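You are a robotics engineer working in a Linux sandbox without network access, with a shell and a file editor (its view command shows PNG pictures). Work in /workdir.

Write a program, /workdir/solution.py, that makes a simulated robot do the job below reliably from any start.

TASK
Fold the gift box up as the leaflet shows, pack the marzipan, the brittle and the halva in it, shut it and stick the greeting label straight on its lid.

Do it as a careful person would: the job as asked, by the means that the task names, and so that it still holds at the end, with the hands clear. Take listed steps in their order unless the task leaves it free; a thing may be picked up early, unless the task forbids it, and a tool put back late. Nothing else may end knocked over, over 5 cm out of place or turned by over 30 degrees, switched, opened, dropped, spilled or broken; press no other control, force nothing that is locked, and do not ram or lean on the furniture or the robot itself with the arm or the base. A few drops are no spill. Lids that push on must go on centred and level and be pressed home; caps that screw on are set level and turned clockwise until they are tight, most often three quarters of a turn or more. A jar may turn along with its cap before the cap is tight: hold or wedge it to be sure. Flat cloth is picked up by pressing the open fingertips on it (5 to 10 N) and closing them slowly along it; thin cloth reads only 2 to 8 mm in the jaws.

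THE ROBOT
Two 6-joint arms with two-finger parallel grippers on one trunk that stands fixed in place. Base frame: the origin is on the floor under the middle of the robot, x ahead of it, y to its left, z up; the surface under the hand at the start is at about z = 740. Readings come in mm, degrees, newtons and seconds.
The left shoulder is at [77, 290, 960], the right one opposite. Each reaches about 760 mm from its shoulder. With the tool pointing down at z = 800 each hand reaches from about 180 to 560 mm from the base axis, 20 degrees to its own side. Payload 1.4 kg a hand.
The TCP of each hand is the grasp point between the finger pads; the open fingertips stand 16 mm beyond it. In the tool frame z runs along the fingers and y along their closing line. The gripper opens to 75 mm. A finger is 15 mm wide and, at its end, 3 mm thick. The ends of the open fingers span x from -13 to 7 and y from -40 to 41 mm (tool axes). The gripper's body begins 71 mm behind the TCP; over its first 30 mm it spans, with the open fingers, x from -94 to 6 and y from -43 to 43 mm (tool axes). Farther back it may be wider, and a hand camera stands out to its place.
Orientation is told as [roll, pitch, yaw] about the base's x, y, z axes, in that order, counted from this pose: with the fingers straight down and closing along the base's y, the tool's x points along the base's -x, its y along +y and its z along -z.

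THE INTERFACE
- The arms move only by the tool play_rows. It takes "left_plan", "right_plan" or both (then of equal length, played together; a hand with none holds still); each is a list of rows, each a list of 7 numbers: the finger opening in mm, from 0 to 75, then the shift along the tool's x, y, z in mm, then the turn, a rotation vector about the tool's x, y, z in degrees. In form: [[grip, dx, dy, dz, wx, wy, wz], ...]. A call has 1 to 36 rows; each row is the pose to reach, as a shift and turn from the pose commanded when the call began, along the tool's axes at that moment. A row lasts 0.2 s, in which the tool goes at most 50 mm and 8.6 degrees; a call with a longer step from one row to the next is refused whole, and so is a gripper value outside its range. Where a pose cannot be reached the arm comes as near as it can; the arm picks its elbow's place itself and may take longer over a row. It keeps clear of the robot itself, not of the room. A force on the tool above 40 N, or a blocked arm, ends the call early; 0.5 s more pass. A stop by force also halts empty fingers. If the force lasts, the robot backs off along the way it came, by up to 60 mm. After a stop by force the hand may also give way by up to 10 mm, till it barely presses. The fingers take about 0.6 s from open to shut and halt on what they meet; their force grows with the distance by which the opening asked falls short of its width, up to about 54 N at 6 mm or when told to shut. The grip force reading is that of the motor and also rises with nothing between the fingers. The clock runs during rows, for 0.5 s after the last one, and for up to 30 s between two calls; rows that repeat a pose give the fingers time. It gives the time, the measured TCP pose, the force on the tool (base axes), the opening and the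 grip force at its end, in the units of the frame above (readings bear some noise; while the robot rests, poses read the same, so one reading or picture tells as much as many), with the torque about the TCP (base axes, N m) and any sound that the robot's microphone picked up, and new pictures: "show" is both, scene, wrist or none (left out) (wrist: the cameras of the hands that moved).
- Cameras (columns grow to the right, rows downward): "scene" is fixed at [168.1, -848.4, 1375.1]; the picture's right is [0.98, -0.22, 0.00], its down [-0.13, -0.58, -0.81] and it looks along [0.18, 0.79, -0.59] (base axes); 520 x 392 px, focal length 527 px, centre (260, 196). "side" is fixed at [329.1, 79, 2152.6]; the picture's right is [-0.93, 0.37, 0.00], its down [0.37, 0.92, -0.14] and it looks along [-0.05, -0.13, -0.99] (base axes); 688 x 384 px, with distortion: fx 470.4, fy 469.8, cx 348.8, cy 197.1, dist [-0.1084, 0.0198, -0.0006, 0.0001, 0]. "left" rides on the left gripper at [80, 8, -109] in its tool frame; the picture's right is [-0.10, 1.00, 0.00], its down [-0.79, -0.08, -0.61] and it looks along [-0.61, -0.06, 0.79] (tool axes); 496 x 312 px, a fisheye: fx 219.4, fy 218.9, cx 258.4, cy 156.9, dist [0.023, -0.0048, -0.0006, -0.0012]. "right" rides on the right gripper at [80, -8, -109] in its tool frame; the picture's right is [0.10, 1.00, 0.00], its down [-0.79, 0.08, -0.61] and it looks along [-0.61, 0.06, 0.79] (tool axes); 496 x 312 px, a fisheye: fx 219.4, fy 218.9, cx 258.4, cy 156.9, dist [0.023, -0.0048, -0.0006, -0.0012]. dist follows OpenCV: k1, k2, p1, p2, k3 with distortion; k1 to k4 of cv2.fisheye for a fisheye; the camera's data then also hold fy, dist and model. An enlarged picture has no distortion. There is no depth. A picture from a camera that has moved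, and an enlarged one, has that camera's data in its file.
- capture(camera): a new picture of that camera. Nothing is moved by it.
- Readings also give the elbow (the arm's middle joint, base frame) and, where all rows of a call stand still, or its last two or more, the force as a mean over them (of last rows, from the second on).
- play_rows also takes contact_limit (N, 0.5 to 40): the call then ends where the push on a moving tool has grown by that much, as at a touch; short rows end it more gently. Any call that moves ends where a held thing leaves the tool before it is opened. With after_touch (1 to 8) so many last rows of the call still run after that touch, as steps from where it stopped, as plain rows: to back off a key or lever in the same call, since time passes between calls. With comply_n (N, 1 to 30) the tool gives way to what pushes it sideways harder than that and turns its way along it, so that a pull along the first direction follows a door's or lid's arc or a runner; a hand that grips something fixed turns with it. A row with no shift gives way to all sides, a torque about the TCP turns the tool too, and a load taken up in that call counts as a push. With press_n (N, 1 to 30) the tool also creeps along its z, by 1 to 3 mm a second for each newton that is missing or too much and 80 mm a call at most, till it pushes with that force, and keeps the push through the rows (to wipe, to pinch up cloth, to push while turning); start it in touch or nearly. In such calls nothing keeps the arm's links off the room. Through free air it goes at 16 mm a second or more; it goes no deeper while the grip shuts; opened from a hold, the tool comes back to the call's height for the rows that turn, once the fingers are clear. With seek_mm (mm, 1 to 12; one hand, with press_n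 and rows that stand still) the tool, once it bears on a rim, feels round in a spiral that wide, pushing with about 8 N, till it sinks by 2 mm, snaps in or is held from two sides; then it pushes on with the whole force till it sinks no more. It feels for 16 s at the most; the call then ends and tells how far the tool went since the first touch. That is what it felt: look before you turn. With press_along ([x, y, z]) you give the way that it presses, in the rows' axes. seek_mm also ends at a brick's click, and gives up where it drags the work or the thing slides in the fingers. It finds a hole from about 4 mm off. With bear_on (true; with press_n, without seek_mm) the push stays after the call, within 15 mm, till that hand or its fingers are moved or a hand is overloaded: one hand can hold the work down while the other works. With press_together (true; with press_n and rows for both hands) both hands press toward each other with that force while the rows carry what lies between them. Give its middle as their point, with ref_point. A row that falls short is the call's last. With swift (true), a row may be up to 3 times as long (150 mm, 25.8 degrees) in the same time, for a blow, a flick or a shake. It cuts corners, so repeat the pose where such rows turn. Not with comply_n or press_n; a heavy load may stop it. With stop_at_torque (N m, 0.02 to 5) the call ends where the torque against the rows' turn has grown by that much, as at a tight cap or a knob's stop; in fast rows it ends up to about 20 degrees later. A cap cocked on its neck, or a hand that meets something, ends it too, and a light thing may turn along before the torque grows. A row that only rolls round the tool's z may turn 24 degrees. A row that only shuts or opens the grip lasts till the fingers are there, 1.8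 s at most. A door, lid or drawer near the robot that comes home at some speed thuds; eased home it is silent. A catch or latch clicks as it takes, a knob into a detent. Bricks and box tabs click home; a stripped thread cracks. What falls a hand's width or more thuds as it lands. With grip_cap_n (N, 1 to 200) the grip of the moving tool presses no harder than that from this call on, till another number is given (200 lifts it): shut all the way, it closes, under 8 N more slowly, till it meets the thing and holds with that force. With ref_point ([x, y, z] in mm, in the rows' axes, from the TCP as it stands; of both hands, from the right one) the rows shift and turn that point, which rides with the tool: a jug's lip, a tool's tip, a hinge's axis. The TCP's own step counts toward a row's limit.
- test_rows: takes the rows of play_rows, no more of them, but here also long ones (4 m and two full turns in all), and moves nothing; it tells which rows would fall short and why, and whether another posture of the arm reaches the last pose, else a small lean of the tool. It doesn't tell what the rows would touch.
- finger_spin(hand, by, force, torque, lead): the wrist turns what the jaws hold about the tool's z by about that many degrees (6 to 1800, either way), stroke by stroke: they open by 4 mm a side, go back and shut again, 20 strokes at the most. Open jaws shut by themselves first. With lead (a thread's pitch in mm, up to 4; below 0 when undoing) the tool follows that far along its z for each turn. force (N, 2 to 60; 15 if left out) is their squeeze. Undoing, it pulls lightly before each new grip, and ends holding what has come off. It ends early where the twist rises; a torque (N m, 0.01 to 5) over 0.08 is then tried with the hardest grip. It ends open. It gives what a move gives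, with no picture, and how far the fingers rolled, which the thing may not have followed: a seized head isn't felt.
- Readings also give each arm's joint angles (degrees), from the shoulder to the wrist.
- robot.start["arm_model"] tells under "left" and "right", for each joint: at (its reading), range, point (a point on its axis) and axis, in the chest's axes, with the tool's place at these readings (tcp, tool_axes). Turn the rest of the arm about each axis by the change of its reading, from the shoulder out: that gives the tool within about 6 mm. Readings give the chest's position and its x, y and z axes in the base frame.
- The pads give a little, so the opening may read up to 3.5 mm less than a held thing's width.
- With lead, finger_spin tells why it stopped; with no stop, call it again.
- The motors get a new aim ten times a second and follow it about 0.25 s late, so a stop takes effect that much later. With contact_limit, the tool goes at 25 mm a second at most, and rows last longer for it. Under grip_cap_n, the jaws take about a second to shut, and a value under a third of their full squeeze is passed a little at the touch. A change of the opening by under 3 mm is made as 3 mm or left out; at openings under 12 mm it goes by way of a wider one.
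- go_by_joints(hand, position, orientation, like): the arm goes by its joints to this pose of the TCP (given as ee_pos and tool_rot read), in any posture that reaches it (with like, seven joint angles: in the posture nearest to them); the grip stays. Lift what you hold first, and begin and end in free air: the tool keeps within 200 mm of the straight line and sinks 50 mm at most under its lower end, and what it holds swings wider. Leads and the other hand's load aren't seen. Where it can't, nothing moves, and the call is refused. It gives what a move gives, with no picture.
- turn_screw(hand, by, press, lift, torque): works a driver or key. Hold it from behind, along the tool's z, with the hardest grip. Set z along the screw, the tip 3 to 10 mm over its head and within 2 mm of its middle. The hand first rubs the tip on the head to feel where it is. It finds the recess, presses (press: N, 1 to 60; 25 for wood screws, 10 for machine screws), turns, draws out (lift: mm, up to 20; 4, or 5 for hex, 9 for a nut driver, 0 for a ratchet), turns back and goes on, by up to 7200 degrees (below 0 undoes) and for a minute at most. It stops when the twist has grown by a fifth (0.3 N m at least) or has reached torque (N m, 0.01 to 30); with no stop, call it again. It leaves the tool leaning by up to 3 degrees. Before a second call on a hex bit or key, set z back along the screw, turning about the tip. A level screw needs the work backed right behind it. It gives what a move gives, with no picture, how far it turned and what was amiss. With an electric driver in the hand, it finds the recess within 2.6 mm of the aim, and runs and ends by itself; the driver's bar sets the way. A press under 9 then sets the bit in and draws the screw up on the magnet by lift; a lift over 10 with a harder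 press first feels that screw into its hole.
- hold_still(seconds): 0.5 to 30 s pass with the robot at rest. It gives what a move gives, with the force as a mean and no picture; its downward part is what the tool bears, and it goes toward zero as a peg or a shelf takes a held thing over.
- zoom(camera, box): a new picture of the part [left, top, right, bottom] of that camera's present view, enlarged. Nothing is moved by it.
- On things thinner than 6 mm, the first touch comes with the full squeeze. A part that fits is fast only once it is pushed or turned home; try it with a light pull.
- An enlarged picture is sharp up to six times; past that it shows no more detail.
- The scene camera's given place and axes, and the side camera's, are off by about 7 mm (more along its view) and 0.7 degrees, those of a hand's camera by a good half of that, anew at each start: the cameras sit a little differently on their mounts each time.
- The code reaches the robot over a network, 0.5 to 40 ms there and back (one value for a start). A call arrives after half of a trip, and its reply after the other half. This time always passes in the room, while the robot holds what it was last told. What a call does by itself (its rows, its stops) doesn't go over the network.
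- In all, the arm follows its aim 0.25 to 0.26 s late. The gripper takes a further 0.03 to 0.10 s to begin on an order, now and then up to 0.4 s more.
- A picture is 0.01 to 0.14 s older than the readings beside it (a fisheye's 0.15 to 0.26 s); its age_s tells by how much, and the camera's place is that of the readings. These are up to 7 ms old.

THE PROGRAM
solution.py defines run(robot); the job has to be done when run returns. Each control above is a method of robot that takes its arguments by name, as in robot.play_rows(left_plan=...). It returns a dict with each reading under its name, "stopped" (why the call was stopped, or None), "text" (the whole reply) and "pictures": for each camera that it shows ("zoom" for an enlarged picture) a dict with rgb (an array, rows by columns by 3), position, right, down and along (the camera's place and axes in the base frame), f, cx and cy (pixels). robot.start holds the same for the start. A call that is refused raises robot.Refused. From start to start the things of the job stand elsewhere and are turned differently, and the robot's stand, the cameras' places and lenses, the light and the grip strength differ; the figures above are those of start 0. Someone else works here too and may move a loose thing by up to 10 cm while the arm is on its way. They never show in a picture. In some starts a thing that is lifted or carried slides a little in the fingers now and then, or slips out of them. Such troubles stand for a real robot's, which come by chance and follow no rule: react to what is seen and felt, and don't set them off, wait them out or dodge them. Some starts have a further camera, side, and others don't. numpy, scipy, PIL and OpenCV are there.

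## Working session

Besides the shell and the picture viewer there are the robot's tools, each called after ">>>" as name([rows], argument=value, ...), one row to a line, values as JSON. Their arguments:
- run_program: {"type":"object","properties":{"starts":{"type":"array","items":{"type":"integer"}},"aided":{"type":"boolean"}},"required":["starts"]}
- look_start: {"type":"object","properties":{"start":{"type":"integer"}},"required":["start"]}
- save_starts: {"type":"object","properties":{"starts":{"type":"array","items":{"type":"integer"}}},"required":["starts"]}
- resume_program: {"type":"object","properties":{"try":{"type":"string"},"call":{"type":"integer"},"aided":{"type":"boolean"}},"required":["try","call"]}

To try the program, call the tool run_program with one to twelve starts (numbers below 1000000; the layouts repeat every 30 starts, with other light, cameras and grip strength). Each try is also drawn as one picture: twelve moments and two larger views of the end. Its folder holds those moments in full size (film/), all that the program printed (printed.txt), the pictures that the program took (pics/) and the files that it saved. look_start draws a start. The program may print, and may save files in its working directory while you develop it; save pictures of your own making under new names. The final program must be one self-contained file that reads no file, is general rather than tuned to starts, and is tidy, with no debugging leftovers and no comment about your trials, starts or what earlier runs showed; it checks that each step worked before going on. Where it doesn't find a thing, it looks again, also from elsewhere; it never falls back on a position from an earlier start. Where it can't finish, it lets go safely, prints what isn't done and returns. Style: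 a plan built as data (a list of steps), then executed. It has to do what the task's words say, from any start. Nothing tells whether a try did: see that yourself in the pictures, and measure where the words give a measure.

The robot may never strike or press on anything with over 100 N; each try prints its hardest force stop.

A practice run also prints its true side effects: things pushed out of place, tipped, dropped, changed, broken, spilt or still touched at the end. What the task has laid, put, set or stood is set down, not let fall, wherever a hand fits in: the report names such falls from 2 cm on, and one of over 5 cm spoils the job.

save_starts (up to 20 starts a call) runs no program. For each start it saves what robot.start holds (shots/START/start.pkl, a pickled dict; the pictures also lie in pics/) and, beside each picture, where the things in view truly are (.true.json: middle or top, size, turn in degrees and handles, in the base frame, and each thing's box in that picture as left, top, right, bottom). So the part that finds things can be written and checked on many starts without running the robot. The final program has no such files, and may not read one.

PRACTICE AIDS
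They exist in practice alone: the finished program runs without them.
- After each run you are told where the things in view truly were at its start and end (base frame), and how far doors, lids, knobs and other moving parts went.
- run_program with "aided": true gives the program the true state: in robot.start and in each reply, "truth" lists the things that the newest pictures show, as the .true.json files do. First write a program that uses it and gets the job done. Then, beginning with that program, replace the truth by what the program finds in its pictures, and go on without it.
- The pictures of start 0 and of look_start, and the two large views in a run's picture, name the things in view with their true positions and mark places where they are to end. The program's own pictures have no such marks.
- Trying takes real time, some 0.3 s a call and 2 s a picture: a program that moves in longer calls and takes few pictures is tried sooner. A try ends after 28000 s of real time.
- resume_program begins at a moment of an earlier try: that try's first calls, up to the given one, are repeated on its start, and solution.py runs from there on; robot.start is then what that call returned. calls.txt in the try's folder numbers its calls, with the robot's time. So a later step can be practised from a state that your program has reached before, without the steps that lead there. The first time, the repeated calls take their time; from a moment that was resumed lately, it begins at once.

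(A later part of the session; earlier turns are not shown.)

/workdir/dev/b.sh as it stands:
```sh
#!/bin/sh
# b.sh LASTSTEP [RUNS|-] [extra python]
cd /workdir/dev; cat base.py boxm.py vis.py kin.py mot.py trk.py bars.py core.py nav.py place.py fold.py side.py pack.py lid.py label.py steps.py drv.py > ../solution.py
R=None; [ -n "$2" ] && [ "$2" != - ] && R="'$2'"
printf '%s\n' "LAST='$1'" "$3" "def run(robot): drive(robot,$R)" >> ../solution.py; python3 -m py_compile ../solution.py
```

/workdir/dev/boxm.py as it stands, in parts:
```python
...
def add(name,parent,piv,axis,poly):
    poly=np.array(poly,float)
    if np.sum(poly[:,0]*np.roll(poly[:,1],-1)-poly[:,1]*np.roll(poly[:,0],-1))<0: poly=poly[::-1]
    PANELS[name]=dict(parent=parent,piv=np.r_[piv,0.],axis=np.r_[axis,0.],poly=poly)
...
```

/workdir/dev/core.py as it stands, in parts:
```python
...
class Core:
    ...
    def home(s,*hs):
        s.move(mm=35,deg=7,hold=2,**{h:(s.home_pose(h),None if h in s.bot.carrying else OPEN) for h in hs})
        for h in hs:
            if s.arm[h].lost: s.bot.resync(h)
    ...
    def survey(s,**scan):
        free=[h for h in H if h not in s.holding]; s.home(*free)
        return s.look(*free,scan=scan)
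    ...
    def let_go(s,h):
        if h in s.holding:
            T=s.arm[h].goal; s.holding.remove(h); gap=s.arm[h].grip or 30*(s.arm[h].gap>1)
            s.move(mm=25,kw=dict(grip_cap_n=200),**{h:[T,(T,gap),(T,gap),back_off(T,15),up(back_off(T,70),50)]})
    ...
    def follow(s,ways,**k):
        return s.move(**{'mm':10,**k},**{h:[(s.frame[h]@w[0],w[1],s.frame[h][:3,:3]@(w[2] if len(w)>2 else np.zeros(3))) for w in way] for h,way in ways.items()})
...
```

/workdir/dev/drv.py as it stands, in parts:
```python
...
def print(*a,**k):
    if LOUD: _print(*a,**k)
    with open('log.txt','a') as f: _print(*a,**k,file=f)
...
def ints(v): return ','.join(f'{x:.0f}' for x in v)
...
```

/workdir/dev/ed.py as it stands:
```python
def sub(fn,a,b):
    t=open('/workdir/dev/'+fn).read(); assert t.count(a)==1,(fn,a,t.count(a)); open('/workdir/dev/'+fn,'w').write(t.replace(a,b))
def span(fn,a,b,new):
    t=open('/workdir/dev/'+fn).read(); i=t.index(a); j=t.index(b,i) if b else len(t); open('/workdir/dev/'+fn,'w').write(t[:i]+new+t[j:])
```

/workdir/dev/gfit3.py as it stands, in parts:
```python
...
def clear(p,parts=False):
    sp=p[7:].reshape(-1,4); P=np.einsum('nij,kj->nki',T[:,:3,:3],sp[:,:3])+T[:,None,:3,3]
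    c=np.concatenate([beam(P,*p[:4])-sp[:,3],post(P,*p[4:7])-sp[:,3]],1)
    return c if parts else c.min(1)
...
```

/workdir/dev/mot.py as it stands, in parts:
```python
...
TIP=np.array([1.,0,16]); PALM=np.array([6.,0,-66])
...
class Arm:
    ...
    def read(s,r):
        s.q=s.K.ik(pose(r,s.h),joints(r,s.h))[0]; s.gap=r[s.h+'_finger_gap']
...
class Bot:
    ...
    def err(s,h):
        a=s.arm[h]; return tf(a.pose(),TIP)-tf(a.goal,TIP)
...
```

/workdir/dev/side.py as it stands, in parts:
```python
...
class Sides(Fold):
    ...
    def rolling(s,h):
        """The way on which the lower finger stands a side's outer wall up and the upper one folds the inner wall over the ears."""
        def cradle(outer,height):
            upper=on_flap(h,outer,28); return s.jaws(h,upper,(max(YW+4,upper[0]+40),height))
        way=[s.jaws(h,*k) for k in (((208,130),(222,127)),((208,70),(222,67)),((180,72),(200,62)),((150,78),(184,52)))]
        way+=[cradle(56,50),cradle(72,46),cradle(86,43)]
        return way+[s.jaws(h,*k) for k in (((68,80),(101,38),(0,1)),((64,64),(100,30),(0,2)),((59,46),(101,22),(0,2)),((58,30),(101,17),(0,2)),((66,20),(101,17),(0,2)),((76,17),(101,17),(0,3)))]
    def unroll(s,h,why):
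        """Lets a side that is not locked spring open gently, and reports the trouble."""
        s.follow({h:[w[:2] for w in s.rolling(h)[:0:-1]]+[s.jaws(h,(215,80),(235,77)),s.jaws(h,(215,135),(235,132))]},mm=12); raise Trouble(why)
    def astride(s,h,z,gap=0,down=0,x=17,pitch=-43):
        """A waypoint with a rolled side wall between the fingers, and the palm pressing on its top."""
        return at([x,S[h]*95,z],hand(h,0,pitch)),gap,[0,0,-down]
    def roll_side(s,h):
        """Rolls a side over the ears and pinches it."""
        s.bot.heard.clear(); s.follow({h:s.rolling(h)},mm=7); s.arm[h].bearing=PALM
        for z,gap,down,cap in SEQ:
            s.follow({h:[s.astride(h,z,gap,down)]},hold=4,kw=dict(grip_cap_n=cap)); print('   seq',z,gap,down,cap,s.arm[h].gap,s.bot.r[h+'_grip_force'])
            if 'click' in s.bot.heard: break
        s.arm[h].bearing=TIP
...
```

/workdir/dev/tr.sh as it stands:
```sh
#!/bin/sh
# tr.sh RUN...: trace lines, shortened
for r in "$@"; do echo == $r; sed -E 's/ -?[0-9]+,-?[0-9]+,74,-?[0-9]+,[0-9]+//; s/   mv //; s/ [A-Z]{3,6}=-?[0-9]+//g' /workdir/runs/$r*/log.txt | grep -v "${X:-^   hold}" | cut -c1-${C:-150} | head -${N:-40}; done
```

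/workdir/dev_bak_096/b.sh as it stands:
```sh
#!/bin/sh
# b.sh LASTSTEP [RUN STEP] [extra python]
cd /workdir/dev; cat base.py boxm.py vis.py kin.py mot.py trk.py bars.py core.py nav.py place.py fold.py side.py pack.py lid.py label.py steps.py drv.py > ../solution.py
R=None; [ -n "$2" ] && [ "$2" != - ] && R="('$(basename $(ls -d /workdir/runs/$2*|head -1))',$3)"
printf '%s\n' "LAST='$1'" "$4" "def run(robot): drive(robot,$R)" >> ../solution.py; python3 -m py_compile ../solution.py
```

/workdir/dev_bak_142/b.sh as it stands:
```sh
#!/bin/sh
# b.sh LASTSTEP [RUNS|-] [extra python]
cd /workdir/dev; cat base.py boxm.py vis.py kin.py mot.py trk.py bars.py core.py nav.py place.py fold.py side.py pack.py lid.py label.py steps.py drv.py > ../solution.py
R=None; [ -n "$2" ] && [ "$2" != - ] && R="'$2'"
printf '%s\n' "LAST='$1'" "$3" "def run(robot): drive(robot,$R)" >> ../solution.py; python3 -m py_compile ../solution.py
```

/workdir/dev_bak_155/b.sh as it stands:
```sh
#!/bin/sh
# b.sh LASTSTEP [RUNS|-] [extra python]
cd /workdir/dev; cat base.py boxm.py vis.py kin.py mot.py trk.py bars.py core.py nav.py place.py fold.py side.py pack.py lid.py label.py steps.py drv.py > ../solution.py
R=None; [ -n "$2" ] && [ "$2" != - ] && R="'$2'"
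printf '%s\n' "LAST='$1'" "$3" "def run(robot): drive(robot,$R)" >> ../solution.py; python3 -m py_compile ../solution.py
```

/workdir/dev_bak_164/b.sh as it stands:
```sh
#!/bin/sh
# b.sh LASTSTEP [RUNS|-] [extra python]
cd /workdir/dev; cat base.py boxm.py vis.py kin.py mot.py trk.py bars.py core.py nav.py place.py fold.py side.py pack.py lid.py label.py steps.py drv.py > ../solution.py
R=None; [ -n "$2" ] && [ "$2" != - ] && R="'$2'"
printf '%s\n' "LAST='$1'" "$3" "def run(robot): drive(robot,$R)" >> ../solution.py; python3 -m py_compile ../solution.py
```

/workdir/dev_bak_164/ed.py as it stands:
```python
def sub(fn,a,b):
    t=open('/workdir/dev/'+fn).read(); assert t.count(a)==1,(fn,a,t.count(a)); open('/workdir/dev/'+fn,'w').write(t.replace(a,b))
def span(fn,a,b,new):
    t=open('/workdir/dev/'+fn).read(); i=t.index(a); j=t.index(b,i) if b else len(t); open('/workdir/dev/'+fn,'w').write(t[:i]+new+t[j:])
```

>>> resume_program(try="164_start3", call=204, aided=true)

```text
start 3: the program ran to its end; ended at 515 s after 31 calls; force stops 0; side effects: eid box left back ear is still touched; eid box right inner is still touched; eid box right roll is still touched; picture: runs/168_start3/film.png
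truly, at the start (base frame, mm): gift box middle [235.0, -115.0, 741.0], turned -93.0 degrees; marzipan middle [410.0, 258.0, 757.0], turned 89.0 degrees; gift box inside top [239.0, -115.0, 743.0], turned -93.0 degrees; brittle middle [328.0, 255.0, 756.0], turned 93.0 degrees; halva middle [246.0, 251.0, 757.0], turned 97.0 degrees; greeting label middle [377.0, -392.0, 815.0], turned -105.0 degrees; gift box back wall middle [328.0, -120.0, 741.0], turned to -0.0 degrees (shut 90.0, open 0.0); gift box left inner wall middle [246.0, 84.0, 741.0], turned to 0.0 degrees (shut 90.0, open 0.0); gift box left wall top middle [244.0, 50.0, 741.0], turned to 0.0 degrees (shut 90.0, open 0.0); gift box right back ear middle [320.0, -242.0, 741.0], turned to 0.0 degrees (shut 90.0, open 0.0); gift box left back ear middle [333.0, 2.0, 741.0], turned to 0.0 degrees (shut 90.0, open 0.0); gift box lid middle [419.0, -125.0, 741.0], turned to -0.0 degrees (shut 90.0, open 0.0); gift box left outer wall middle [242.0, 15.0, 741.0], turned to 0.0 degrees (shut 90.0, open 0.0); gift box right outer wall middle [228.0, -245.0, 741.0], turned to 0.0 degrees (shut 90.0, open 0.0); gift box right lid wing middle [414.0, -235.0, 741.0], turned to 0.0 degrees (shut 90.0, open 0.0); sweets board middle [328.0, 255.0, 744.0], turned 93.0 degrees
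truly, at the end (base frame, mm): gift box middle [393.0, -71.0, 741.0], turned -63.0 degrees; marzipan middle [410.0, 258.0, 757.0], turned 89.0 degrees; gift box inside top [397.0, -69.0, 743.0], turned -63.0 degrees; brittle middle [328.0, 255.0, 756.0], turned 93.0 degrees; halva middle [246.0, 251.0, 757.0], turned 97.0 degrees; greeting label middle [377.0, -392.0, 815.0], turned -105.0 degrees; gift box right outer wall middle [438.0, -159.0, 773.0], turned to 89.6 degrees (shut 90.0, open 0.0); gift box right inner wall middle [434.0, -151.0, 776.0], turned to 104.6 degrees (shut 90.0, open 0.0); gift box left back ear middle [379.0, 31.0, 771.0], turned to 85.1 degrees (shut 90.0, open 0.0); gift box right back ear middle [466.0, -141.0, 771.0], turned to 89.6 degrees (shut 90.0, open 0.0); gift box right wall top middle [437.0, -156.0, 806.0], turned to 70.6 degrees (shut 90.0, open 0.0); gift box right front ear middle [404.0, -172.0, 774.0], turned to 89.5 degrees (shut 90.0, open 0.0); gift box left front ear middle [317.0, -1.0, 774.0], turned to 86.1 degrees (shut 90.0, open 0.0); gift box left outer wall middle [335.0, 45.0, 742.0], turned to 0.5 degrees (shut 90.0, open 0.0); gift box left wall top middle [319.0, 76.0, 742.0], turned to 0.9 degrees (shut 90.0, open 0.0); gift box left lid wing middle [396.0, 54.0, 865.0], turned to 0.1 degrees (shut 90.0, open 0.0)
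truly, parts that move: gift box back wall turns from 90 (shut) to 0 (open) degrees: -0 at the start, -0 to 90.4 on the way, 90.4 at the end; gift box left inner wall turns from 90 (shut) to 0 (open) degrees: 0 at the start, 0 to 0.1 on the way, 0.1 at the end; gift box left wall top turns from 90 (shut) to 0 (open) degrees: 0 at the start, 0 to 0.9 on the way, 0.9 at the end; gift box right back ear turns from 90 (shut) to 0 (open) degrees: 0 at the start, 0 to 90 on the way, 89.6 at the end; gift box left back ear turns from 90 (shut) to 0 (open) degrees: 0 at the start, 0 to 87.6 on the way, 85.1 at the end; gift box lid turns from 90 (shut) to 0 (open) degrees: -0 at the start, -0 to -0 on the way, -0 at the end; gift box left outer wall turns from 90 (shut) to 0 (open) degrees: 0 at the start, 0 to 0.6 on the way, 0.5 at the end; gift box right outer wall turns from 90 (shut) to 0 (open) degrees: 0 at the start, 0 to 90.4 on the way, 89.6 at the end
END 18roll_side 235 []
```

```bash
cd /workdir && dev/tr.sh 167 168
```

```text
== 167
228 390,-144,-13 r:19,-82,17 e3,6,0 F1,-1,6 F-4,-2,7  back=91.2 innerR=70.5 topR=91.5
   HITCH stopped in row 4 (right hand): the held thing left the tool; the commanded pose is now the 364,-237,769 F0,0,1 F-2,0,2
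232 391,-144,-13 r:20,-87,17 e5,7,3 F-7,7,12 F3,5,-2  back=91.0 innerR=98.5 topR=73.7
   seq 14 17 3 200 16.1 4.2
235 391,-144,-13 r:21,-87,13 e6,7,5 F-6,5,11 F-4,3,15  back=90.9 innerR=98.6 topR=73.7
   seq 8 17 6 200 16.3 5.7
238 391,-144,-13 r:21,-87,12 e6,6,4 F-6,5,11 F-8,2,14  back=90.9 innerR=98.7 topR=73.6
   seq 8 0 6 5 16.3 5.9
241 391,-144,-13 r:20,-87,12 e5,7,3 F-6,6,12 F-9,1,21  back=90.9 innerR=98.8 topR=73.6
   seq 8 0 12 5 16.3 5.6
244 391,-144,-13 r:17,-88,8 e2,7,-0 F-5,6,11 F-4,-4,27  back=90.9 innerR=100.8 topR=71.6
   seq 8 0 18 5 16.7 8.6
   HITCH row 4 (row 4: the arm would meet the robot's body; short by 4.0 mm and 5.0 degrees) 364,-237,763 F-6,5,11 F3,-4,22
247 391,-144,-13 r:15,-92,3 e-1,3,-5 F-6,5,11 F3,-4,22  back=90.9 innerR=108.4 topR=68.9
   seq 8 0 24 5 17.8 7.1
   HITCH row 1 (row 1: the arm would meet the robot's body; short by 2.0 mm and 7.0 degrees) 364,-237,763 F-4,4,12 F3,-3,20
251 391,-144,-13 r:23,-88,13 e8,5,5 F-5,4,12 F4,2,4  back=90.9 innerR=107.3 topR=70.0
   seq 8 14 10 5 13.2 0.0
254 391,-144,-14 r:22,-89,12 e7,4,4 F-5,5,11 F-1,0,7  back=90.9 innerR=108.4 topR=69.0
   seq 8 0 10 5 11.2 5.5
257 391,-144,-14 r:18,-90,9 e2,5,1 F-4,4,11 F0,-9,34  back=91.0 innerR=108.6 topR=69.1
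   seq 8 0 20 5 10.8 26.2
20 roll_side right @ 257 391,-144,-14,0 back=91 earBL=90 earBR=91 earFL=88 earFR=91 innerR=109 outerR=90 topR=69
== 168
208 389,-72,25 r:12,-78,15 e-9,8,-1 F1,-2,6 F-2,-2,11  innerR=62.2 topR=97.9
211 392,-71,26 r:17,-84,16 e-4,11,2 F0,-0,7 F-9,-1,10  innerR=90.7 topR=78.6
   seq 14 17 3 200 18.6 11.5
214 393,-71,27 r:20,-84,14 e-1,11,6 F1,0,6 F-6,0,17  innerR=92.6 topR=77.4
   seq 8 17 6 200 18.4 10.5
217 393,-71,27 r:21,-86,12 e1,10,4 F0,-0,5 F-6,1,13  innerR=104.1 topR=70.7
   seq 8 0 6 5 14.2 4.3
220 393,-71,27 r:20,-85,11 e-0,10,3 F2,-0,6 F-6,0,17  innerR=104.2 topR=70.7
   seq 8 0 12 5 14.2 4.5
223 393,-71,27 r:18,-85,9 e-2,10,0 F0,-0,6 F-4,2,23  innerR=104.3 topR=70.7
   seq 8 0 18 5 14.2 4.3
226 393,-71,27 r:14,-84,5 e-6,9,-3 F0,-1,6 F-1,3,25  innerR=104.3 topR=70.7
   seq 8 0 24 5 14.0 4.1
229 394,-71,27 r:20,-86,11 e-0,9,3 F0,-1,6 F-3,2,6  innerR=104.6 topR=70.4
   seq 8 14 10 5 15.2 4.6
232 394,-71,27 r:21,-86,11 e0,10,3 F1,0,6 F1,2,14  innerR=104.6 topR=70.4
   seq 8 0 10 5 15.0 4.0
235 393,-71,27 r:15,-85,5 e-6,9,-3 F0,-1,6 F-1,2,25  innerR=104.6 topR=70.6
   seq 8 0 20 5 15.0 3.2
18 roll_side right @ 235 393,-71,27,0 earBL=85 earBR=90 earFL=86 earFR=90 innerR=105 outerR=90 topR=71
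```

```bash
cd /workdir && dev/b.sh roll_side 164 'MAXT=0; PEEK=0; WATCH=("front","back","topR","innerR"); trace_moves(("scene",)); SEQ=[(10,17,6,200),(8,13,8,200),(8,9.5,8,200),(8,6,8,200),(8,6,14,200),(8,6,20,200),(8,14,6,200),(8,0,12,20),(8,0,20,20)]'
```

```text
(no output)
```

>>> resume_program(try="164_start4", call=224, aided=true)

```text
start 4: the program ran to its end; ended at 521 s after 18 calls; force stops 1, the hardest at 42 N; side effects: eid box left back ear is still touched; eid box right side is still touched; eid box right inner is still touched; eid box lid is still touched; eid box right roll is still touched; picture: runs/169_start4/film.png
truly, at the start (base frame, mm): gift box middle [397.0, -82.0, 741.0], turned -120.0 degrees; marzipan middle [347.0, 191.0, 757.0], turned -75.0 degrees; gift box inside top [401.0, -84.0, 743.0], turned -120.0 degrees; brittle middle [425.0, 217.0, 756.0], turned -71.0 degrees; halva middle [503.0, 244.0, 757.0], turned -67.0 degrees; greeting label middle [511.0, -388.0, 815.0], turned -97.0 degrees; sweets board middle [425.0, 217.0, 744.0], turned -71.0 degrees; gift box left front ear middle [380.0, 70.0, 741.0], turned to -0.0 degrees (shut 90.0, open 0.0); gift box left inner wall middle [498.0, 90.0, 741.0], turned to 0.0 degrees (shut 90.0, open 0.0); gift box left wall top middle [480.0, 60.0, 741.0], turned to 0.0 degrees (shut 90.0, open 0.0); gift box left outer wall middle [463.0, 30.0, 741.0], turned to 0.0 degrees (shut 90.0, open 0.0); gift box front wall middle [317.0, -35.0, 741.0], turned to 0.0 degrees (shut 90.0, open 0.0); gift box right inner wall middle [297.0, -254.0, 741.0], turned to 0.0 degrees (shut 90.0, open 0.0); gift box left back ear middle [538.0, -23.0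, 741.0], turned to 0.0 degrees (shut 90.0, open 0.0); gift box right wall top middle [314.0, -224.0, 741.0], turned to 0.0 degrees (shut 90.0, open 0.0); label feeder middle [551.0, -392.0, 777.0], turned -97.0 degrees
truly, at the end (base frame, mm): gift box middle [394.0, -147.0, 746.0], turned -105.0 degrees; marzipan middle [347.0, 191.0, 757.0], turned -75.0 degrees; gift box inside top [398.0, -148.0, 747.0], turned -105.0 degrees; brittle middle [425.0, 218.0, 756.0], turned -71.0 degrees; halva middle [503.0, 244.0, 757.0], turned -67.0 degrees; greeting label middle [511.0, -387.0, 815.0], turned -97.0 degrees; gift box right outer wall middle [366.0, -241.0, 777.0], turned to 89.6 degrees (shut 90.0, open 0.0); gift box right inner wall middle [367.0, -235.0, 777.0], turned to 90.8 degrees (shut 90.0, open 0.0); gift box left back ear middle [449.0, -64.0, 778.0], turned to 91.4 degrees (shut 90.0, open 0.0); gift box right back ear middle [399.0, -247.0, 778.0], turned to 89.5 degrees (shut 90.0, open 0.0); gift box right wall top middle [365.0, -237.0, 808.0], turned to 89.6 degrees (shut 90.0, open 0.0); gift box right front ear middle [331.0, -228.0, 775.0], turned to 89.5 degrees (shut 90.0, open 0.0); gift box left front ear middle [382.0, -44.0, 775.0], turned to 88.2 degrees (shut 90.0, open 0.0); gift box left outer wall middle [428.0, -21.0, 746.0], turned to 0.9 degrees (shut 90.0, open 0.0); gift box left lid wing middle [474.0, -54.0, 873.0], turned to 0.0 degrees (shut 90.0, open 0.0); gift box left wall top middle [437.0, 12.0, 747.0], turned to 0.7 degrees (shut 90.0, open 0.0)
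truly, parts that move: gift box left front ear turns from 90 (shut) to 0 (open) degrees: -0 at the start, -0 to 88.3 on the way, 88.2 at the end; gift box left inner wall turns from 90 (shut) to 0 (open) degrees: 0 at the start, 0 to 0.1 on the way, 0.1 at the end; gift box left wall top turns from 90 (shut) to 0 (open) degrees: 0 at the start, 0 to 0.7 on the way, 0.7 at the end; gift box left outer wall turns from 90 (shut) to 0 (open) degrees: 0 at the start, 0 to 0.9 on the way, 0.9 at the end; gift box front wall turns from 90 (shut) to 0 (open) degrees: 0 at the start, 0 to 0 on the way, 0 at the end; gift box right inner wall turns from 90 (shut) to 0 (open) degrees: 0 at the start, 0 to 109.9 on the way, 90.8 at the end; gift box left back ear turns from 90 (shut) to 0 (open) degrees: 0 at the start, 0 to 91.4 on the way, 91.4 at the end; gift box right wall top turns from 90 (shut) to 0 (open) degrees: 0 at the start, 0 to 92.1 on the way, 89.6 at the end
END 21recover 242 ['20roll_side@239']
```

>>> resume_program(try="164_start3", call=204, aided=true)

```text
start 3: the program ran to its end; ended at 503 s after 10 calls; force stops 0; side effects: eid box left back ear is still touched; eid box right side is still touched; eid box right inner is still touched; picture: runs/170_start3/film.png
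truly, at the start (base frame, mm): gift box middle [235.0, -115.0, 741.0], turned -93.0 degrees; marzipan middle [410.0, 258.0, 757.0], turned 89.0 degrees; gift box inside top [239.0, -115.0, 743.0], turned -93.0 degrees; brittle middle [328.0, 255.0, 756.0], turned 93.0 degrees; halva middle [246.0, 251.0, 757.0], turned 97.0 degrees; greeting label middle [377.0, -392.0, 815.0], turned -105.0 degrees; gift box back wall middle [328.0, -120.0, 741.0], turned to -0.0 degrees (shut 90.0, open 0.0); gift box left inner wall middle [246.0, 84.0, 741.0], turned to 0.0 degrees (shut 90.0, open 0.0); gift box left wall top middle [244.0, 50.0, 741.0], turned to 0.0 degrees (shut 90.0, open 0.0); gift box right back ear middle [320.0, -242.0, 741.0], turned to 0.0 degrees (shut 90.0, open 0.0); gift box left back ear middle [333.0, 2.0, 741.0], turned to 0.0 degrees (shut 90.0, open 0.0); gift box lid middle [419.0, -125.0, 741.0], turned to -0.0 degrees (shut 90.0, open 0.0); gift box left outer wall middle [242.0, 15.0, 741.0], turned to 0.0 degrees (shut 90.0, open 0.0); gift box right outer wall middle [228.0, -245.0, 741.0], turned to 0.0 degrees (shut 90.0, open 0.0); gift box right lid wing middle [414.0, -235.0, 741.0], turned to 0.0 degrees (shut 90.0, open 0.0); sweets board middle [328.0, 255.0, 744.0], turned 93.0 degrees
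truly, at the end (base frame, mm): gift box middle [395.0, -69.0, 741.0], turned -64.0 degrees; marzipan middle [410.0, 258.0, 757.0], turned 89.0 degrees; gift box inside top [399.0, -68.0, 743.0], turned -64.0 degrees; brittle middle [328.0, 255.0, 756.0], turned 93.0 degrees; halva middle [246.0, 251.0, 757.0], turned 97.0 degrees; greeting label middle [377.0, -392.0, 815.0], turned -105.0 degrees; gift box right outer wall middle [438.0, -158.0, 773.0], turned to 89.9 degrees (shut 90.0, open 0.0); gift box right inner wall middle [435.0, -152.0, 775.0], turned to 100.2 degrees (shut 90.0, open 0.0); gift box left back ear middle [384.0, 32.0, 771.0], turned to 87.0 degrees (shut 90.0, open 0.0); gift box right back ear middle [466.0, -141.0, 771.0], turned to 89.6 degrees (shut 90.0, open 0.0); gift box right wall top middle [436.0, -155.0, 805.0], turned to 80.2 degrees (shut 90.0, open 0.0); gift box right front ear middle [404.0, -171.0, 773.0], turned to 89.6 degrees (shut 90.0, open 0.0); gift box left front ear middle [321.0, 2.0, 773.0], turned to 86.1 degrees (shut 90.0, open 0.0); gift box left outer wall middle [339.0, 48.0, 742.0], turned to 0.5 degrees (shut 90.0, open 0.0); gift box left wall top middle [324.0, 79.0, 742.0], turned to 0.9 degrees (shut 90.0, open 0.0); gift box left lid wing middle [401.0, 56.0, 865.0], turned to 0.1 degrees (shut 90.0, open 0.0)
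truly, parts that move: gift box back wall turns from 90 (shut) to 0 (open) degrees: -0 at the start, -0 to 90.4 on the way, 90.4 at the end; gift box left inner wall turns from 90 (shut) to 0 (open) degrees: 0 at the start, 0 to 0.1 on the way, 0.1 at the end; gift box left wall top turns from 90 (shut) to 0 (open) degrees: 0 at the start, 0 to 0.9 on the way, 0.9 at the end; gift box right back ear turns from 90 (shut) to 0 (open) degrees: 0 at the start, 0 to 90 on the way, 89.6 at the end; gift box left back ear turns from 90 (shut) to 0 (open) degrees: 0 at the start, 0 to 87.6 on the way, 87 at the end; gift box lid turns from 90 (shut) to 0 (open) degrees: -0 at the start, -0 to -0 on the way, -0 at the end; gift box left outer wall turns from 90 (shut) to 0 (open) degrees: 0 at the start, 0 to 0.6 on the way, 0.5 at the end; gift box right outer wall turns from 90 (shut) to 0 (open) degrees: 0 at the start, 0 to 90.4 on the way, 89.9 at the end
END 18roll_side 214 []
```

```bash
cd /workdir && dev/tr.sh 169 170
```

```text
== 169
227 390,-144,-13 r:19,-82,17 e3,6,0 F2,-1,6 F-4,-3,8  back=91.2 innerR=69.5 topR=92.1
   HITCH stopped in row 4 (right hand): the held thing left the tool; the commanded pose is now the 364,-237,765 F-1,-1,2 F-2,0,4
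230 391,-143,-13 r:18,-91,12 e2,3,2 F-6,7,12 F-6,-2,13  back=90.9 innerR=108.9 topR=69.7
   seq 10 17 6 200 17.6 0.7
232 391,-143,-13 r:18,-90,11 e2,4,3 F-5,6,12 F-7,0,21  back=90.9 innerR=109.9 topR=68.7
   seq 8 13 8 200 13.0 2.3
234 391,-143,-13 r:18,-90,11 e2,5,3 F-6,6,12 F-7,0,22  back=90.9 innerR=109.9 topR=68.7
   seq 8 9.5 8 200 11.2 7.6
236 391,-143,-13 r:18,-90,11 e2,5,3 F-6,5,11 F-7,1,19  back=90.9 innerR=109.1 topR=71.0
   seq 8 6 8 200 8.8 26.8
238 391,-143,-13 r:17,-90,10 e2,5,2 F-6,6,11 F-2,1,24  back=90.9 innerR=107.3 topR=72.9
   seq 8 6 14 200 8.8 26.9
   HEARD 239 click, click
   HITCH stopped in row 5 (right hand): the force on the tool passed its limit at 42 N (the reading 364,-237,763 F-1,-0,3 F-2,0,11
roll the right side over the ears: stopped in row 5 (right hand): the force on the tool passed its limit at 42 N (the readings are from after the stop
== 170
207 389,-72,25 r:13,-78,16 e-8,8,-0 F1,-2,6 F-2,-2,11  innerR=61.7 topR=98.1
209 392,-71,26 r:18,-83,16 e-3,12,6 F1,-1,6 F-11,-2,18  innerR=92.8 topR=76.4
   seq 10 17 6 200 18.4 12.4
211 393,-71,27 r:20,-85,14 e-0,11,5 F1,-1,7 F-9,-1,16  innerR=105.2 topR=69.6
   seq 8 13 8 200 14.0 9.6
   HEARD 212 click, click
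   HITCH stopped in row 4 (right hand): the held thing left the tool; the commanded pose is now the 431,-173,763 F0,1,3 F-2,-1,3
214 395,-69,26 r:21,-87,11 e1,9,3 F-4,5,8 F-8,-2,14  innerR=100.2 topR=80.2
   seq 8 9.5 8 200 8.6 55.2
18 roll_side right @ 214 395,-69,26,0 earBL=87 earBR=90 earFL=86 earFR=90 innerR=100 outerR=90 topR=80
```

```bash
cd /workdir && cat > /tmp/e.py <<'E'
exec(open('/workdir/dev/ed.py').read())
span('side.py',"    def roll_side(s",None,'''    def press_side(s,h,*presses):
        """Bears on a rolled wall with the palm, by these openings and forces in turn, till its tabs click."""
        s.arm[h].bearing=PALM
        try:
            for gap,down in presses:
                if 'click' not in s.bot.heard and (s.bot.r[h+'_wrist_force'][2]<30 or down<=-s.arm[h].F[2]):
                    s.follow({h:[s.astride(h,8 if down else 20,gap,down)]},hold=4,kw=dict(grip_cap_n=200)); print('   press',gap,down,ints(s.bot.r[h+'_wrist_force']),ints(s.bot.err(h)),s.arm[h].gap)
        except Trouble:
            if 'click' not in s.bot.heard: raise
        finally: s.arm[h].bearing=TIP
    def roll_side(s,h):
        """Rolls a side over the ears and pinches it, so that its tabs slide along the base to their slots."""
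        s.bot.heard.clear(); s.follow({h:s.rolling(h)},mm=7); s.press_side(h,(17,6),(13,8),(9.5,8),(6,8))
        if 'click' not in s.bot.heard and not 6<s.arm[h].gap<13: s.unroll(h,'the side wall is not folded over the ears')
        s.ang.update({'outer'+LR[h]:90,'top'+LR[h]:67,'inner'+LR[h]:113,'earF'+LR[h]:90,'earB'+LR[h]:90})
    def lock_side(s,h):
        """Presses the tabs home. The pinch is eased now and then, lest it bear the push."""
        for down in (13,18,23):
            s.press_side(h,(6,down),(9.5,down),(6,down),(9.5,down),(17,0),(13,10),(9.5,10))
        if 'click' not in s.bot.heard: s.follow({h:[s.astride(h,20,17)]}); s.unroll(h,'the tabs did not click')
        s.locked.add(h); s.ang.update({'top'+LR[h]:82,'inner'+LR[h]:98,'front':88,'back':88})
        s.follow({h:[s.astride(h,17,s.arm[h].grip)]+[s.astride(h,17,26)]*3},kw=dict(grip_cap_n=200))
        s.follow({h:[s.astride(h,28,30),s.astride(h,55,30,0,5,-36),s.astride(h,110,30,0,-10,-27)]},mm=15); s.let_go(OTHER[h]); s.survey()
''')
E
python3 /tmp/e.py; cat dev/trk.py
```

```text
NAMES=list(PANELS)
HULL={n:cv2.convexHull(p['poly'].astype(np.float32),clockwise=False)[:,0].astype(float) for n,p in PANELS.items()}
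def half_planes(poly):
    d=np.roll(poly,-1,0)-poly; n=np.c_[d[:,1],-d[:,0]]/np.linalg.norm(d,axis=1)[:,None]
    return n,(n*poly).sum(1)
SIDES={n:half_planes(p) for n,p in HULL.items()}
def outside(name,P):
    n,c=SIDES[name]; return (P[...,:2]@n.T-c).max(-1)
def rims(step=3.):
    rows=[]
    for k,(name,p) in enumerate(PANELS.items()):
        for a,b in zip(p['poly'],np.roll(p['poly'],-1,0)):
            L=np.linalg.norm(b-a)
            if L<6: continue
            d=(b-a)/L; n=np.array([d[1],-d[0]])
            for t in np.linspace(2.5,L-2.5,max(1,int(L/step))):
                q=a+d*t
                if abs(q[1])>227 and 19<abs(q[0])<45: continue
                joint=[max(k,j) for j,o in enumerate(NAMES) if (PANELS[o]['parent']==name or p['parent']==o) and outside(o,q+n)<0]
                rows.append([*q,0,*n,0,k,joint[0] if joint else -1])
    rows=np.array(rows); return rows[:,:3],rows[:,3:6],rows[:,6].astype(int),rows[:,7].astype(int)
RIM,RIM_OUT,RIM_PANEL,RIM_HINGE=rims()
OUTLINES=[np.vstack([np.linspace([*a,0],[*b,0],int(np.linalg.norm(b-a)/25)+1,False) for a,b in zip(p['poly'],np.roll(p['poly'],-1,0))]) for p in PANELS.values()]
def stack(B,ang):
    F=frames(ang); return B@np.array([F[n] for n in NAMES])
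def carry(F,P,k): return np.einsum('nij,nj->ni',F[k,:3,:3],P)+F[k,:3,3]
def first_hit(F,eye,P,own):
    """how far along each ray from the eye through P (1 at P) it first meets a panel other than its own"""
    best=np.full(len(P),np.inf)
    for k,name in enumerate(NAMES):
        o=(eye-F[k,:3,3])@F[k,:3,:3]; d=(P-eye)@F[k,:3,:3]
        t=(np.sign(o[2])*HALF_T-o[2])/np.where(np.abs(d[:,2])<1e-9,1e-9,d[:,2])
        best=np.where((t>0)&(t<best)&(own!=k)&(outside(name,o+t[:,None]*d)<0),t,best)
    return best
def corners(a,b): return np.array(np.meshgrid(*zip(a,b))).reshape(3,-1).T.astype(float)
def hand_parts(gap):
    plate=np.array([(6,0,16),(-5,0,16),(6,3.5,16),(6,8,-12),(-35,0,-15),(6,24,-50),(-55,0,-30),(6,0,-66)])
    root=np.array([(6,0,-30),(-55,0,-30),(-94,0,-43),(-94,0,-66),(6,24,-66),(6,24,-50),(-94,8,-66)])
    fingers=[(part+[0,gap/2,0])*[1,s,1] for part in (plate,root) for s in (1,-1)]
    return fingers+[corners((-94,-43,-90),(6,43,-66)),corners((-76,-32,-260),(-12,32,-90)),corners((76,-20,-135),(104,20,-107))]
def hand_mask(p,C,hands):
    mask=np.zeros(p['rgb'].shape[:2],np.uint8)
    for T,gap,own in hands:
        for part in hand_parts(gap)[:5 if own else 7]:
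            P=tf(T,np.vstack([part,(part[:,None]+part[None]).reshape(-1,3)/2])); d=P-C[:3,3]
            P=P[d@C[:3,2]>.1*np.linalg.norm(d,axis=1)]
            if len(P)>2:
                hull=cv2.convexHull(project(p,P,C).astype(np.int32)); cv2.fillConvexPoly(mask,hull,1); cv2.polylines(mask,[hull],True,1,7 if own else 17)
    return mask
class View:
    """A picture, prepared for finding the card in it. error: spread of the camera's place about pivot (mm, degrees)."""
    def __init__(s,p,C,hands=(),pivot=None,error=(4,1.2)):
        s.p,s.C,s.eye=p,C,C[:3,3]
        s.pivot=T_(np.eye(3),s.eye if pivot is None else pivot); s.error=np.repeat(error,3).astype(float)
        a=s.smooth=cv2.GaussianBlur(p["rgb"].astype(np.float32),(0,0),.8)
        s.green=np.log((a[...,1]+6)/(a[...,0]+6)); s.diff=a[...,1]-a[...,0]; s.light=np.log(a[...,1]+10)
        rows,cols=np.indices(a.shape[:2])
        s.free=1.-hand_mask(p,C,hands).astype(np.float32)
        if p.get('model')=='fisheye': s.free[np.hypot(cols-p['cx'],rows-p['cy'])>236]=0
        s.evidence=cv2.resize(np.clip(s.green/.2,-1,1)*s.free,None,fx=.5,fy=.5,interpolation=cv2.INTER_AREA)
    def px(s,P): return project(s.p,P,s.C)
    def shift(s,x): return s.pivot@delta(x)@inv(s.pivot)
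    def edges(s,F,ang):
        """The rim points that should show: place on the panel, panel, pixel, outward normal, and whether card lies beyond."""
        fold=np.array([ang.get(n,0.) for n in NAMES]+[0])[RIM_HINGE]
        use=(RIM_HINGE<0)|(fold>30)
        k,N,fold,cut=RIM_PANEL[use],RIM_OUT[use],fold[use],RIM_HINGE[use]<0
        side=np.sign(np.einsum('nj,nj->n',s.eye-F[k,:3,3],F[k,:3,2]))
        L=RIM[use]+side[:,None]*[0,0,HALF_T]-N*(np.where(side>0,1.1,-.5)*HALF_T*np.tan(np.radians(np.minimum(fold,140))/2))[:,None]
        P=carry(F,L,k); u=s.px(P); far=np.linalg.norm(P-s.eye,axis=1)
        t=s.px(carry(F,L+np.cross([0,0,1],N),k))-u; n=np.c_[t[:,1],-t[:,0]]/(np.linalg.norm(t,axis=1)[:,None]+1e-9)
        scale=((s.px(carry(F,L+N,k))-u)*n).sum(1); n*=np.sign(scale)[:,None]; scale=np.abs(scale)
        band=((s.px(carry(F,L-side[:,None]*[0,0,2*HALF_T],k))-u)*n).sum(1)
        ok=(scale>.12)&((P-s.eye)@s.C[:3,2]>.2*far)&(sample(s.free,u[:,None])[:,0]>.99)&((1-first_hit(F,s.eye,P,k))*far<2.5)
        beyond=first_hit(F,s.eye,carry(F,L+N*(3/np.maximum(scale,.3))[:,None],k),k)
        card=np.isfinite(beyond)&~(cut&(band>1.2))
        ok&=~(card&cut&((beyond-1)*far<6))
        return L[ok],k[ok],u[ok],n[ok],card[ok]
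    def response(s,u,n,card,reach):
        """How much each place along the normals looks like the card's edge."""
        t=np.arange(-reach-2,reach+2.1,.5); pts=u[:,None]+t[None,:,None]*n[:,None]
        g,l,free,d=(sample(m,pts) for m in (s.green,s.light,s.free,s.diff))
        colour=np.clip((g[:,:-8]-.08)/.1,0,1)*np.clip((g[:,:-8]-np.minimum(g[:,6:-2],g[:,8:])-.06)/.12,0,1)
        colour*=np.clip((d[:,2:-6]-d[:,6:-2])/np.maximum(d[:,:-8],3),0,None)
        shade=np.clip((np.minimum(g[:,:-8],g[:,8:])-.08)/.1,0,1)*np.abs(l[:,2:-6]-l[:,6:-2])*2.5
        return t[4:-4],np.nan_to_num(np.where(card[:,None],np.maximum(colour,shade),colour)*free[:,:-8]*free[:,8:])
    def score(s,F,ang,reach=2):
        """Rim points that lie on an edge count for the model, the others against it."""
        L,k,u,n,card=s.edges(F,ang)
        if len(u)==0: return 0.
        t,r=s.response(u,n,card,reach)
        return float(((np.minimum(r/.4,1)*np.exp(-.5*(t/reach)**2)).max(1)-np.where(card,.2,.4)).sum())
    def cover(s,F):
        """How much green the model covers in the picture, less what else it covers."""
        mask=np.zeros(s.evidence.shape,np.uint8)
        for panel,outline in zip(F,OUTLINES): cv2.fillPoly(mask,[(s.px(tf(panel,outline))*4).astype(np.int32)],1,cv2.LINE_8,3)
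        return float(s.evidence[mask>0].sum())
def planar(x,y,yaw,z=0.): return T_(Rz(yaw),[x,y,z])
def side_angles(outer,angle,fold):
    """The three hinges of a side flap, with its outer wall at an angle and the rest folded over by 0 to 90."""
    top=np.interp(fold,(0,65,90),(0,25,90))
    return {outer:angle,'top'+outer[-1]:top,'inner'+outer[-1]:2*fold-top}
class Fit:
    """The box's pose and hinge angles, and for each view the shift by which that camera sees it displaced."""
    def __init__(s,views,B,ang):
        s.views,s.B,s.ang=views,B,dict(ang); s.shifts=[np.eye(4)]*len(views); s.errors=np.zeros((len(views),6))
        s.count=0; s.share=0.; s.sigma={}; s.seen={}
    def score(s): return sum(v.score(E@stack(s.B,s.ang),s.ang) for v,E in zip(s.views,s.shifts))
    def scan(s,name,low,high):
        """Tries a hinge over its range and keeps the angle that the pictures bear out best."""
        tries=[{name:a} for a in np.arange(low,high+1,3.)]
        if name.startswith('outer'): tries=[side_angles(name,a,fold) for a in np.arange(low,high+1,6.) for fold in (0,4,8,12,17,23,30,42,54,66,78,90)]
        def merit(tried):
            F=stack(s.B,s.ang|tried)
            if carry(F,RIM,RIM_PANEL)[:,2].min()<s.B[2,3]-15: return -1e6-abs(tried[name]-s.ang[name])
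            return sum(v.score(E@F,s.ang|tried,3)+.1*v.cover(E@F) for v,E in zip(s.views,s.shifts))-.06*abs(tried[name]-s.ang[name])
        s.ang.update(max(tries,key=merit))
    def refine(s,spread,moved=(10,10,3),reaches=(14,8,5,3,2.5)):
        """Moves the model onto the edges in view. spread: how far off each hinge may be; moved: likewise the box."""
        free=list(spread); m=3+6*len(s.views); B,ang=s.B,s.ang
        x=np.r_[np.zeros(3),s.errors.ravel(),np.zeros(len(free))]
        prior=1/np.concatenate([moved,*[v.error for v in s.views],[spread[n] for n in free]])
        def state(x): return B@planar(*x[:3]),{**ang,**{n:ang.get(n,0.)+d for n,d in zip(free,x[m:])}},[v.shift(e) for v,e in zip(s.views,x[3:m].reshape(-1,6))]
        for reach in reaches:
            s.B,s.ang,s.shifts=state(x); F=stack(s.B,s.ang); found=[]; tally=[]
            for v,E in zip(s.views,s.shifts):
                L,k,u,n,card=v.edges(E@F,s.ang); off=top=np.zeros(0)
                if len(u):
                    t,r=v.response(u,n,card,reach); off,top=peak(r*np.exp(-.5*(t/reach)**2),t)
                ok=top>.12; found.append((L[ok],k[ok],(u+off[:,None]*n)[ok],n[ok],np.where(card,.6,1)[ok]))
                tally.append(np.c_[k,card,ok&(np.abs(off)<1.3)])
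            if sum(len(f[0]) for f in found)<20: return s
            def misses(x):
                B,ang,shifts=state(x); F=stack(B,ang)
                return np.concatenate([((v.px(carry(E@F,L,k))-goal)*n).sum(1)*w for v,E,(L,k,goal,n,w) in zip(s.views,shifts,found)])
            x,_,A=robust_fit(misses,x,max(.6,reach/4),2,prior*2)
        s.B,s.ang,s.shifts=state(x); s.errors=x[3:m].reshape(-1,6); k,card,good=np.vstack(tally).T
        s.count=int(good.sum()); s.share=good[card==0].sum()/max(1,(card==0).sum())
        s.sigma=dict(zip(free,2*np.sqrt(np.diag(np.linalg.inv(A)))[m:])); s.seen={n:int(good[k==j].sum()) for j,n in enumerate(NAMES)}
        return s
    def sound(s): return s.count>60 and s.share>.62
def inner_points(step=22.):
    P,k=[],[]
    for j,name in enumerate(NAMES):
        low,high=HULL[name].min(0)+7,HULL[name].max(0)-7
        grid=np.array([(x,y,0) for x in np.linspace(low[0],high[0],int((high[0]-low[0])/step)+2) for y in np.linspace(low[1],high[1],int(max(0,high[1]-low[1])/step)+2)])
        grid=grid[outside(name,grid)<-5]; P.append(grid); k+=[j]*len(grid)
    return np.vstack(P),np.array(k)
INNER,INNER_PANEL=inner_points()
def search(views,B,ang,shift,turn,keep=4):
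    """The poses within shift (mm) and turn (degrees) of B at which the model covers the most green, best first."""
    F=stack(np.eye(4),ang); cut=np.flatnonzero(RIM_HINGE<0)[::5]
    inner=carry(F,INNER,INNER_PANEL); ring=carry(F,RIM[cut]+16*RIM_OUT[cut],RIM_PANEL[cut])
    steps=np.arange(-shift,shift+1,12.); grid=np.array([(x,y,0) for x in steps for y in steps]); turns=np.arange(-turn,turn+1,5.)
    total=np.zeros((len(turns),len(grid)))
    for v in views:
        clear=ring[np.isinf(first_hit(F,tf(inv(B),v.eye),ring,-1))]; P=np.vstack([inner,clear])
        weight=np.r_[np.ones(len(inner)),-.7*np.ones(len(clear))]; evidence=cv2.blur(np.clip(v.green/.2,-1,1)*v.free,(5,5))
        for j,a in enumerate(turns):
            W=tf(B@planar(0,0,a),P)+grid[:,None]; ahead=(W-v.eye)@v.C[:3,2]>10
            total[j]+=(np.nan_to_num(sample(evidence,v.px(W)))*ahead)@weight
    out=[]
    for _ in range(keep):
        j,i=np.unravel_index(np.argmax(total),total.shape); out.append(planar(*grid[i,:2],0)@B@planar(0,0,turns[j]))
        total[np.ix_(np.abs(turns-turns[j])<8,np.linalg.norm(grid-grid[i],axis=1)<20)]=-np.inf
    return out
```

```bash
cd /workdir && dev/b.sh crease_front 164 'MAXT=0; PEEK=5; WATCH=("front","earFL","earFR"); WPEEK=dict(size=150,at=(-40,0,30)); WCAM=("left","right"); TSTEP=("10",); TRACE=(4,"front","earFL","earFR")'
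```

```text
(no output)
```

>>> resume_program(try="164_start5", call=103, aided=true)

```text
start 5: the program ran to its end; ended at 314 s after 92 calls; force stops 0; side effects: none; picture: runs/171_start5/film.png
truly, at the start (base frame, mm): gift box middle [242.0, -21.0, 741.0], turned -92.0 degrees; marzipan middle [218.0, 426.0, 757.0], turned -143.0 degrees; gift box inside top [246.0, -21.0, 743.0], turned -92.0 degrees; brittle middle [271.0, 364.0, 756.0], turned -139.0 degrees; halva middle [324.0, 302.0, 757.0], turned -135.0 degrees; greeting label middle [380.0, -342.0, 815.0], turned -79.0 degrees; gift box back wall middle [336.0, -24.0, 741.0], turned to -0.0 degrees (shut 90.0, open 0.0); gift box right outer wall middle [239.0, -151.0, 741.0], turned to 0.0 degrees (shut 90.0, open 0.0); gift box front wall middle [150.0, -18.0, 741.0], turned to 0.0 degrees (shut 90.0, open 0.0); gift box right back ear middle [330.0, -146.0, 741.0], turned to 0.0 degrees (shut 90.0, open 0.0); gift box left outer wall middle [246.0, 109.0, 741.0], turned to 0.0 degrees (shut 90.0, open 0.0); gift box right wall top middle [238.0, -186.0, 741.0], turned to 0.0 degrees (shut 90.0, open 0.0); gift box left back ear middle [338.0, 99.0, 741.0], turned to 0.0 degrees (shut 90.0, open 0.0); gift box right front ear middle [147.0, -141.0, 741.0], turned to -0.0 degrees (shut 90.0, open 0.0); sweets board middle [271.0, 364.0, 744.0], turned -139.0 degrees; gift box lid middle [427.0, -27.0, 741.0], turned to -0.0 degrees (shut 90.0, open 0.0)
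truly, at the end (base frame, mm): gift box middle [400.0, -12.0, 741.0], turned -99.0 degrees; marzipan middle [218.0, 426.0, 757.0], turned -143.0 degrees; gift box inside top [404.0, -13.0, 743.0], turned -99.0 degrees; brittle middle [271.0, 364.0, 756.0], turned -139.0 degrees; halva middle [324.0, 302.0, 757.0], turned -135.0 degrees; greeting label middle [380.0, -342.0, 815.0], turned -79.0 degrees; gift box left lid wing middle [509.0, 83.0, 861.0], turned to -1.1 degrees (shut 90.0, open 0.0); gift box right lid wing middle [476.0, -135.0, 861.0], turned to -1.2 degrees (shut 90.0, open 0.0); gift box left front ear middle [350.0, 119.0, 771.0], turned to -13.6 degrees (shut 90.0, open 0.0); gift box right front ear middle [318.0, -123.0, 772.0], turned to -3.5 degrees (shut 90.0, open 0.0); gift box left back ear middle [481.0, 99.0, 772.0], turned to 12.6 degrees (shut 90.0, open 0.0); gift box right back ear middle [447.0, -143.0, 772.0], turned to 7.1 degrees (shut 90.0, open 0.0); gift box left wall top middle [425.0, 151.0, 742.0], turned to 0.6 degrees (shut 90.0, open 0.0); gift box right wall top middle [375.0, -175.0, 742.0], turned to 1.1 degrees (shut 90.0, open 0.0); gift box left outer wall middle [420.0, 117.0, 742.0], turned to 0.0 degrees (shut 90.0, open 0.0); gift box left inner wall middle [430.0, 185.0, 742.0], turned to 0.0 degrees (shut 90.0, open 0.0)
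truly, parts that move: gift box back wall turns from 90 (shut) to 0 (open) degrees: -0 at the start, -0 to 137.5 on the way, 75.4 at the end; gift box right outer wall turns from 90 (shut) to 0 (open) degrees: 0 at the start, -0.6 to 1.5 on the way, 0 at the end; gift box front wall turns from 90 (shut) to 0 (open) degrees: 0 at the start, 0 to 147 on the way, 87.7 at the end; gift box right back ear turns from 90 (shut) to 0 (open) degrees: 0 at the start, 0 to 58 on the way, 7.1 at the end; gift box left outer wall turns from 90 (shut) to 0 (open) degrees: 0 at the start, -0.1 to 2.3 on the way, 0 at the end; gift box right wall top turns from 90 (shut) to 0 (open) degrees: 0 at the start, 0 to 1.1 on the way, 1.1 at the end; gift box left back ear turns from 90 (shut) to 0 (open) degrees: 0 at the start, -3.2 to 58.4 on the way, 12.6 at the end; gift box right front ear turns from 90 (shut) to 0 (open) degrees: -0 at the start, -29.2 to 57.5 on the way, -3.5 at the end
END 10crease_front 195 []
```

```bash
cd /workdir && N=30 dev/tr.sh 171; ls runs/171_start5/pics | wc -l; ls runs/171_start5/pics | grep -B1 -A4 zoom | head -20
```

```text
== 171
to right
    0 398,-11,-10,0  earFL=1.0 earFR=6.0 front=42.0 -109,-44,24 e0,0,-1 F-4,4,21 F-3,-4,2
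    4 398,-11,-10,0  earFL=1.0 earFR=6.0 front=83.5 -70,-44,53 e4,-0,1 F-4,4,21 F1,7,-3
    8 398,-11,-10,0  earFL=1.0 earFR=5.4 front=111.3 -43,-43,47 e5,1,2 F-4,4,22 F-3,2,6
    12 398,-11,-10,0  earFL=0.8 earFR=1.0 front=125.1 -40,-38,29 e-16,6,2 F-1,4,21 F-9,-3,9
    16 398,-11,-10,0  earFL=0.8 earFR=1.0 front=125.1 -41,-38,27 e-19,6,4 F-2,3,20 F-11,-3,13
   insist 8 -18,9,3 -13,-2,15
   insist 11 -18,9,2 -11,-0,17
   insist 14 -18,9,1 -12,-0,16
   insist 17 -18,8,1 -10,3,13
   insist 20 -18,8,0 -11,4,15
   held 400,-12,-9  earFL=0.6 earFR=0.8 front=126.5 e1,2,-2 e-16,6,-0
    0 400,-12,-9,0  earFL=0.6 earFR=0.8 front=126.5 -49,-43,44 e-1,1,-1 F-1,3,20 F4,2,-3
    4 400,-12,-9,0  earFL=0.6 earFR=6.2 front=74.9 -112,-53,75 e3,2,0 F-2,2,20 F3,3,-1
    8 400,-12,-9,0  earFL=0.6 earFR=6.2 front=74.9 -99,-87,121 e1,3,1 F-2,4,21 F-2,0,-3
  look#1 r 402 0.88 d7,-1,-0 earFL=33(1)
to right
  look#2 r 249 0.90 d8,-1,-0 earFL=33(1)
    0 400,-12,-9,0  earFL=0.6 earFR=6.2 front=74.9 -81,-44,49 e-0,-0,-1 F-2,2,22 F-4,-3,1
    4 400,-12,-9,0  earFL=0.6 earFR=6.2 front=105.5 -50,-47,48 e5,-3,1 F-0,3,20 F-2,1,4
    8 400,-12,-9,0  earFL=0.4 earFR=0.9 front=125.8 -35,-41,36 e-7,3,4 F-2,2,19 F-10,-3,10
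    12 400,-12,-9,0  earFL=-0.2 earFR=-0.0 front=134.2 -30,-40,29 e-10,4,10 F1,2,18 F-10,-6,15
   insist 9 -9,7,8 -9,-7,17
   insist 12 -4,5,2 -7,-2,14
   insist 15 -3,5,-1 -4,2,7
   held 400,-12,-9  earFL=-27.9 earFR=-29.2 front=147.0 e4,1,-2 e-3,5,-1
    0 400,-12,-9,0  earFL=-14.6 earFR=-13.3 front=139.1 -50,-42,44 e-1,2,-1 F-1,2,19 F5,3,-3
    4 400,-12,-9,0  earFL=-13.7 earFR=-11.8 front=138.7 -104,-46,50 e2,-1,-0 F-1,2,19 F2,5,-2
    8 400,-12,-9,0  earFL=-13.7 earFR=-11.8 front=138.7 -99,-87,120 e1,3,0 F-1,3,18 F-2,-0,-3
  look#3 r 302 0.90 d6,-5,0 front=92(139) earFL=33(-14)
124
151_right.png
159_zoom.json
159_zoom.png
160_left.json
160_left.png
161_right.json
161_right.png
--
195_right.png
200_zoom.json
200_zoom.png
201_left.json
201_left.png
202_right.json
202_right.png
```

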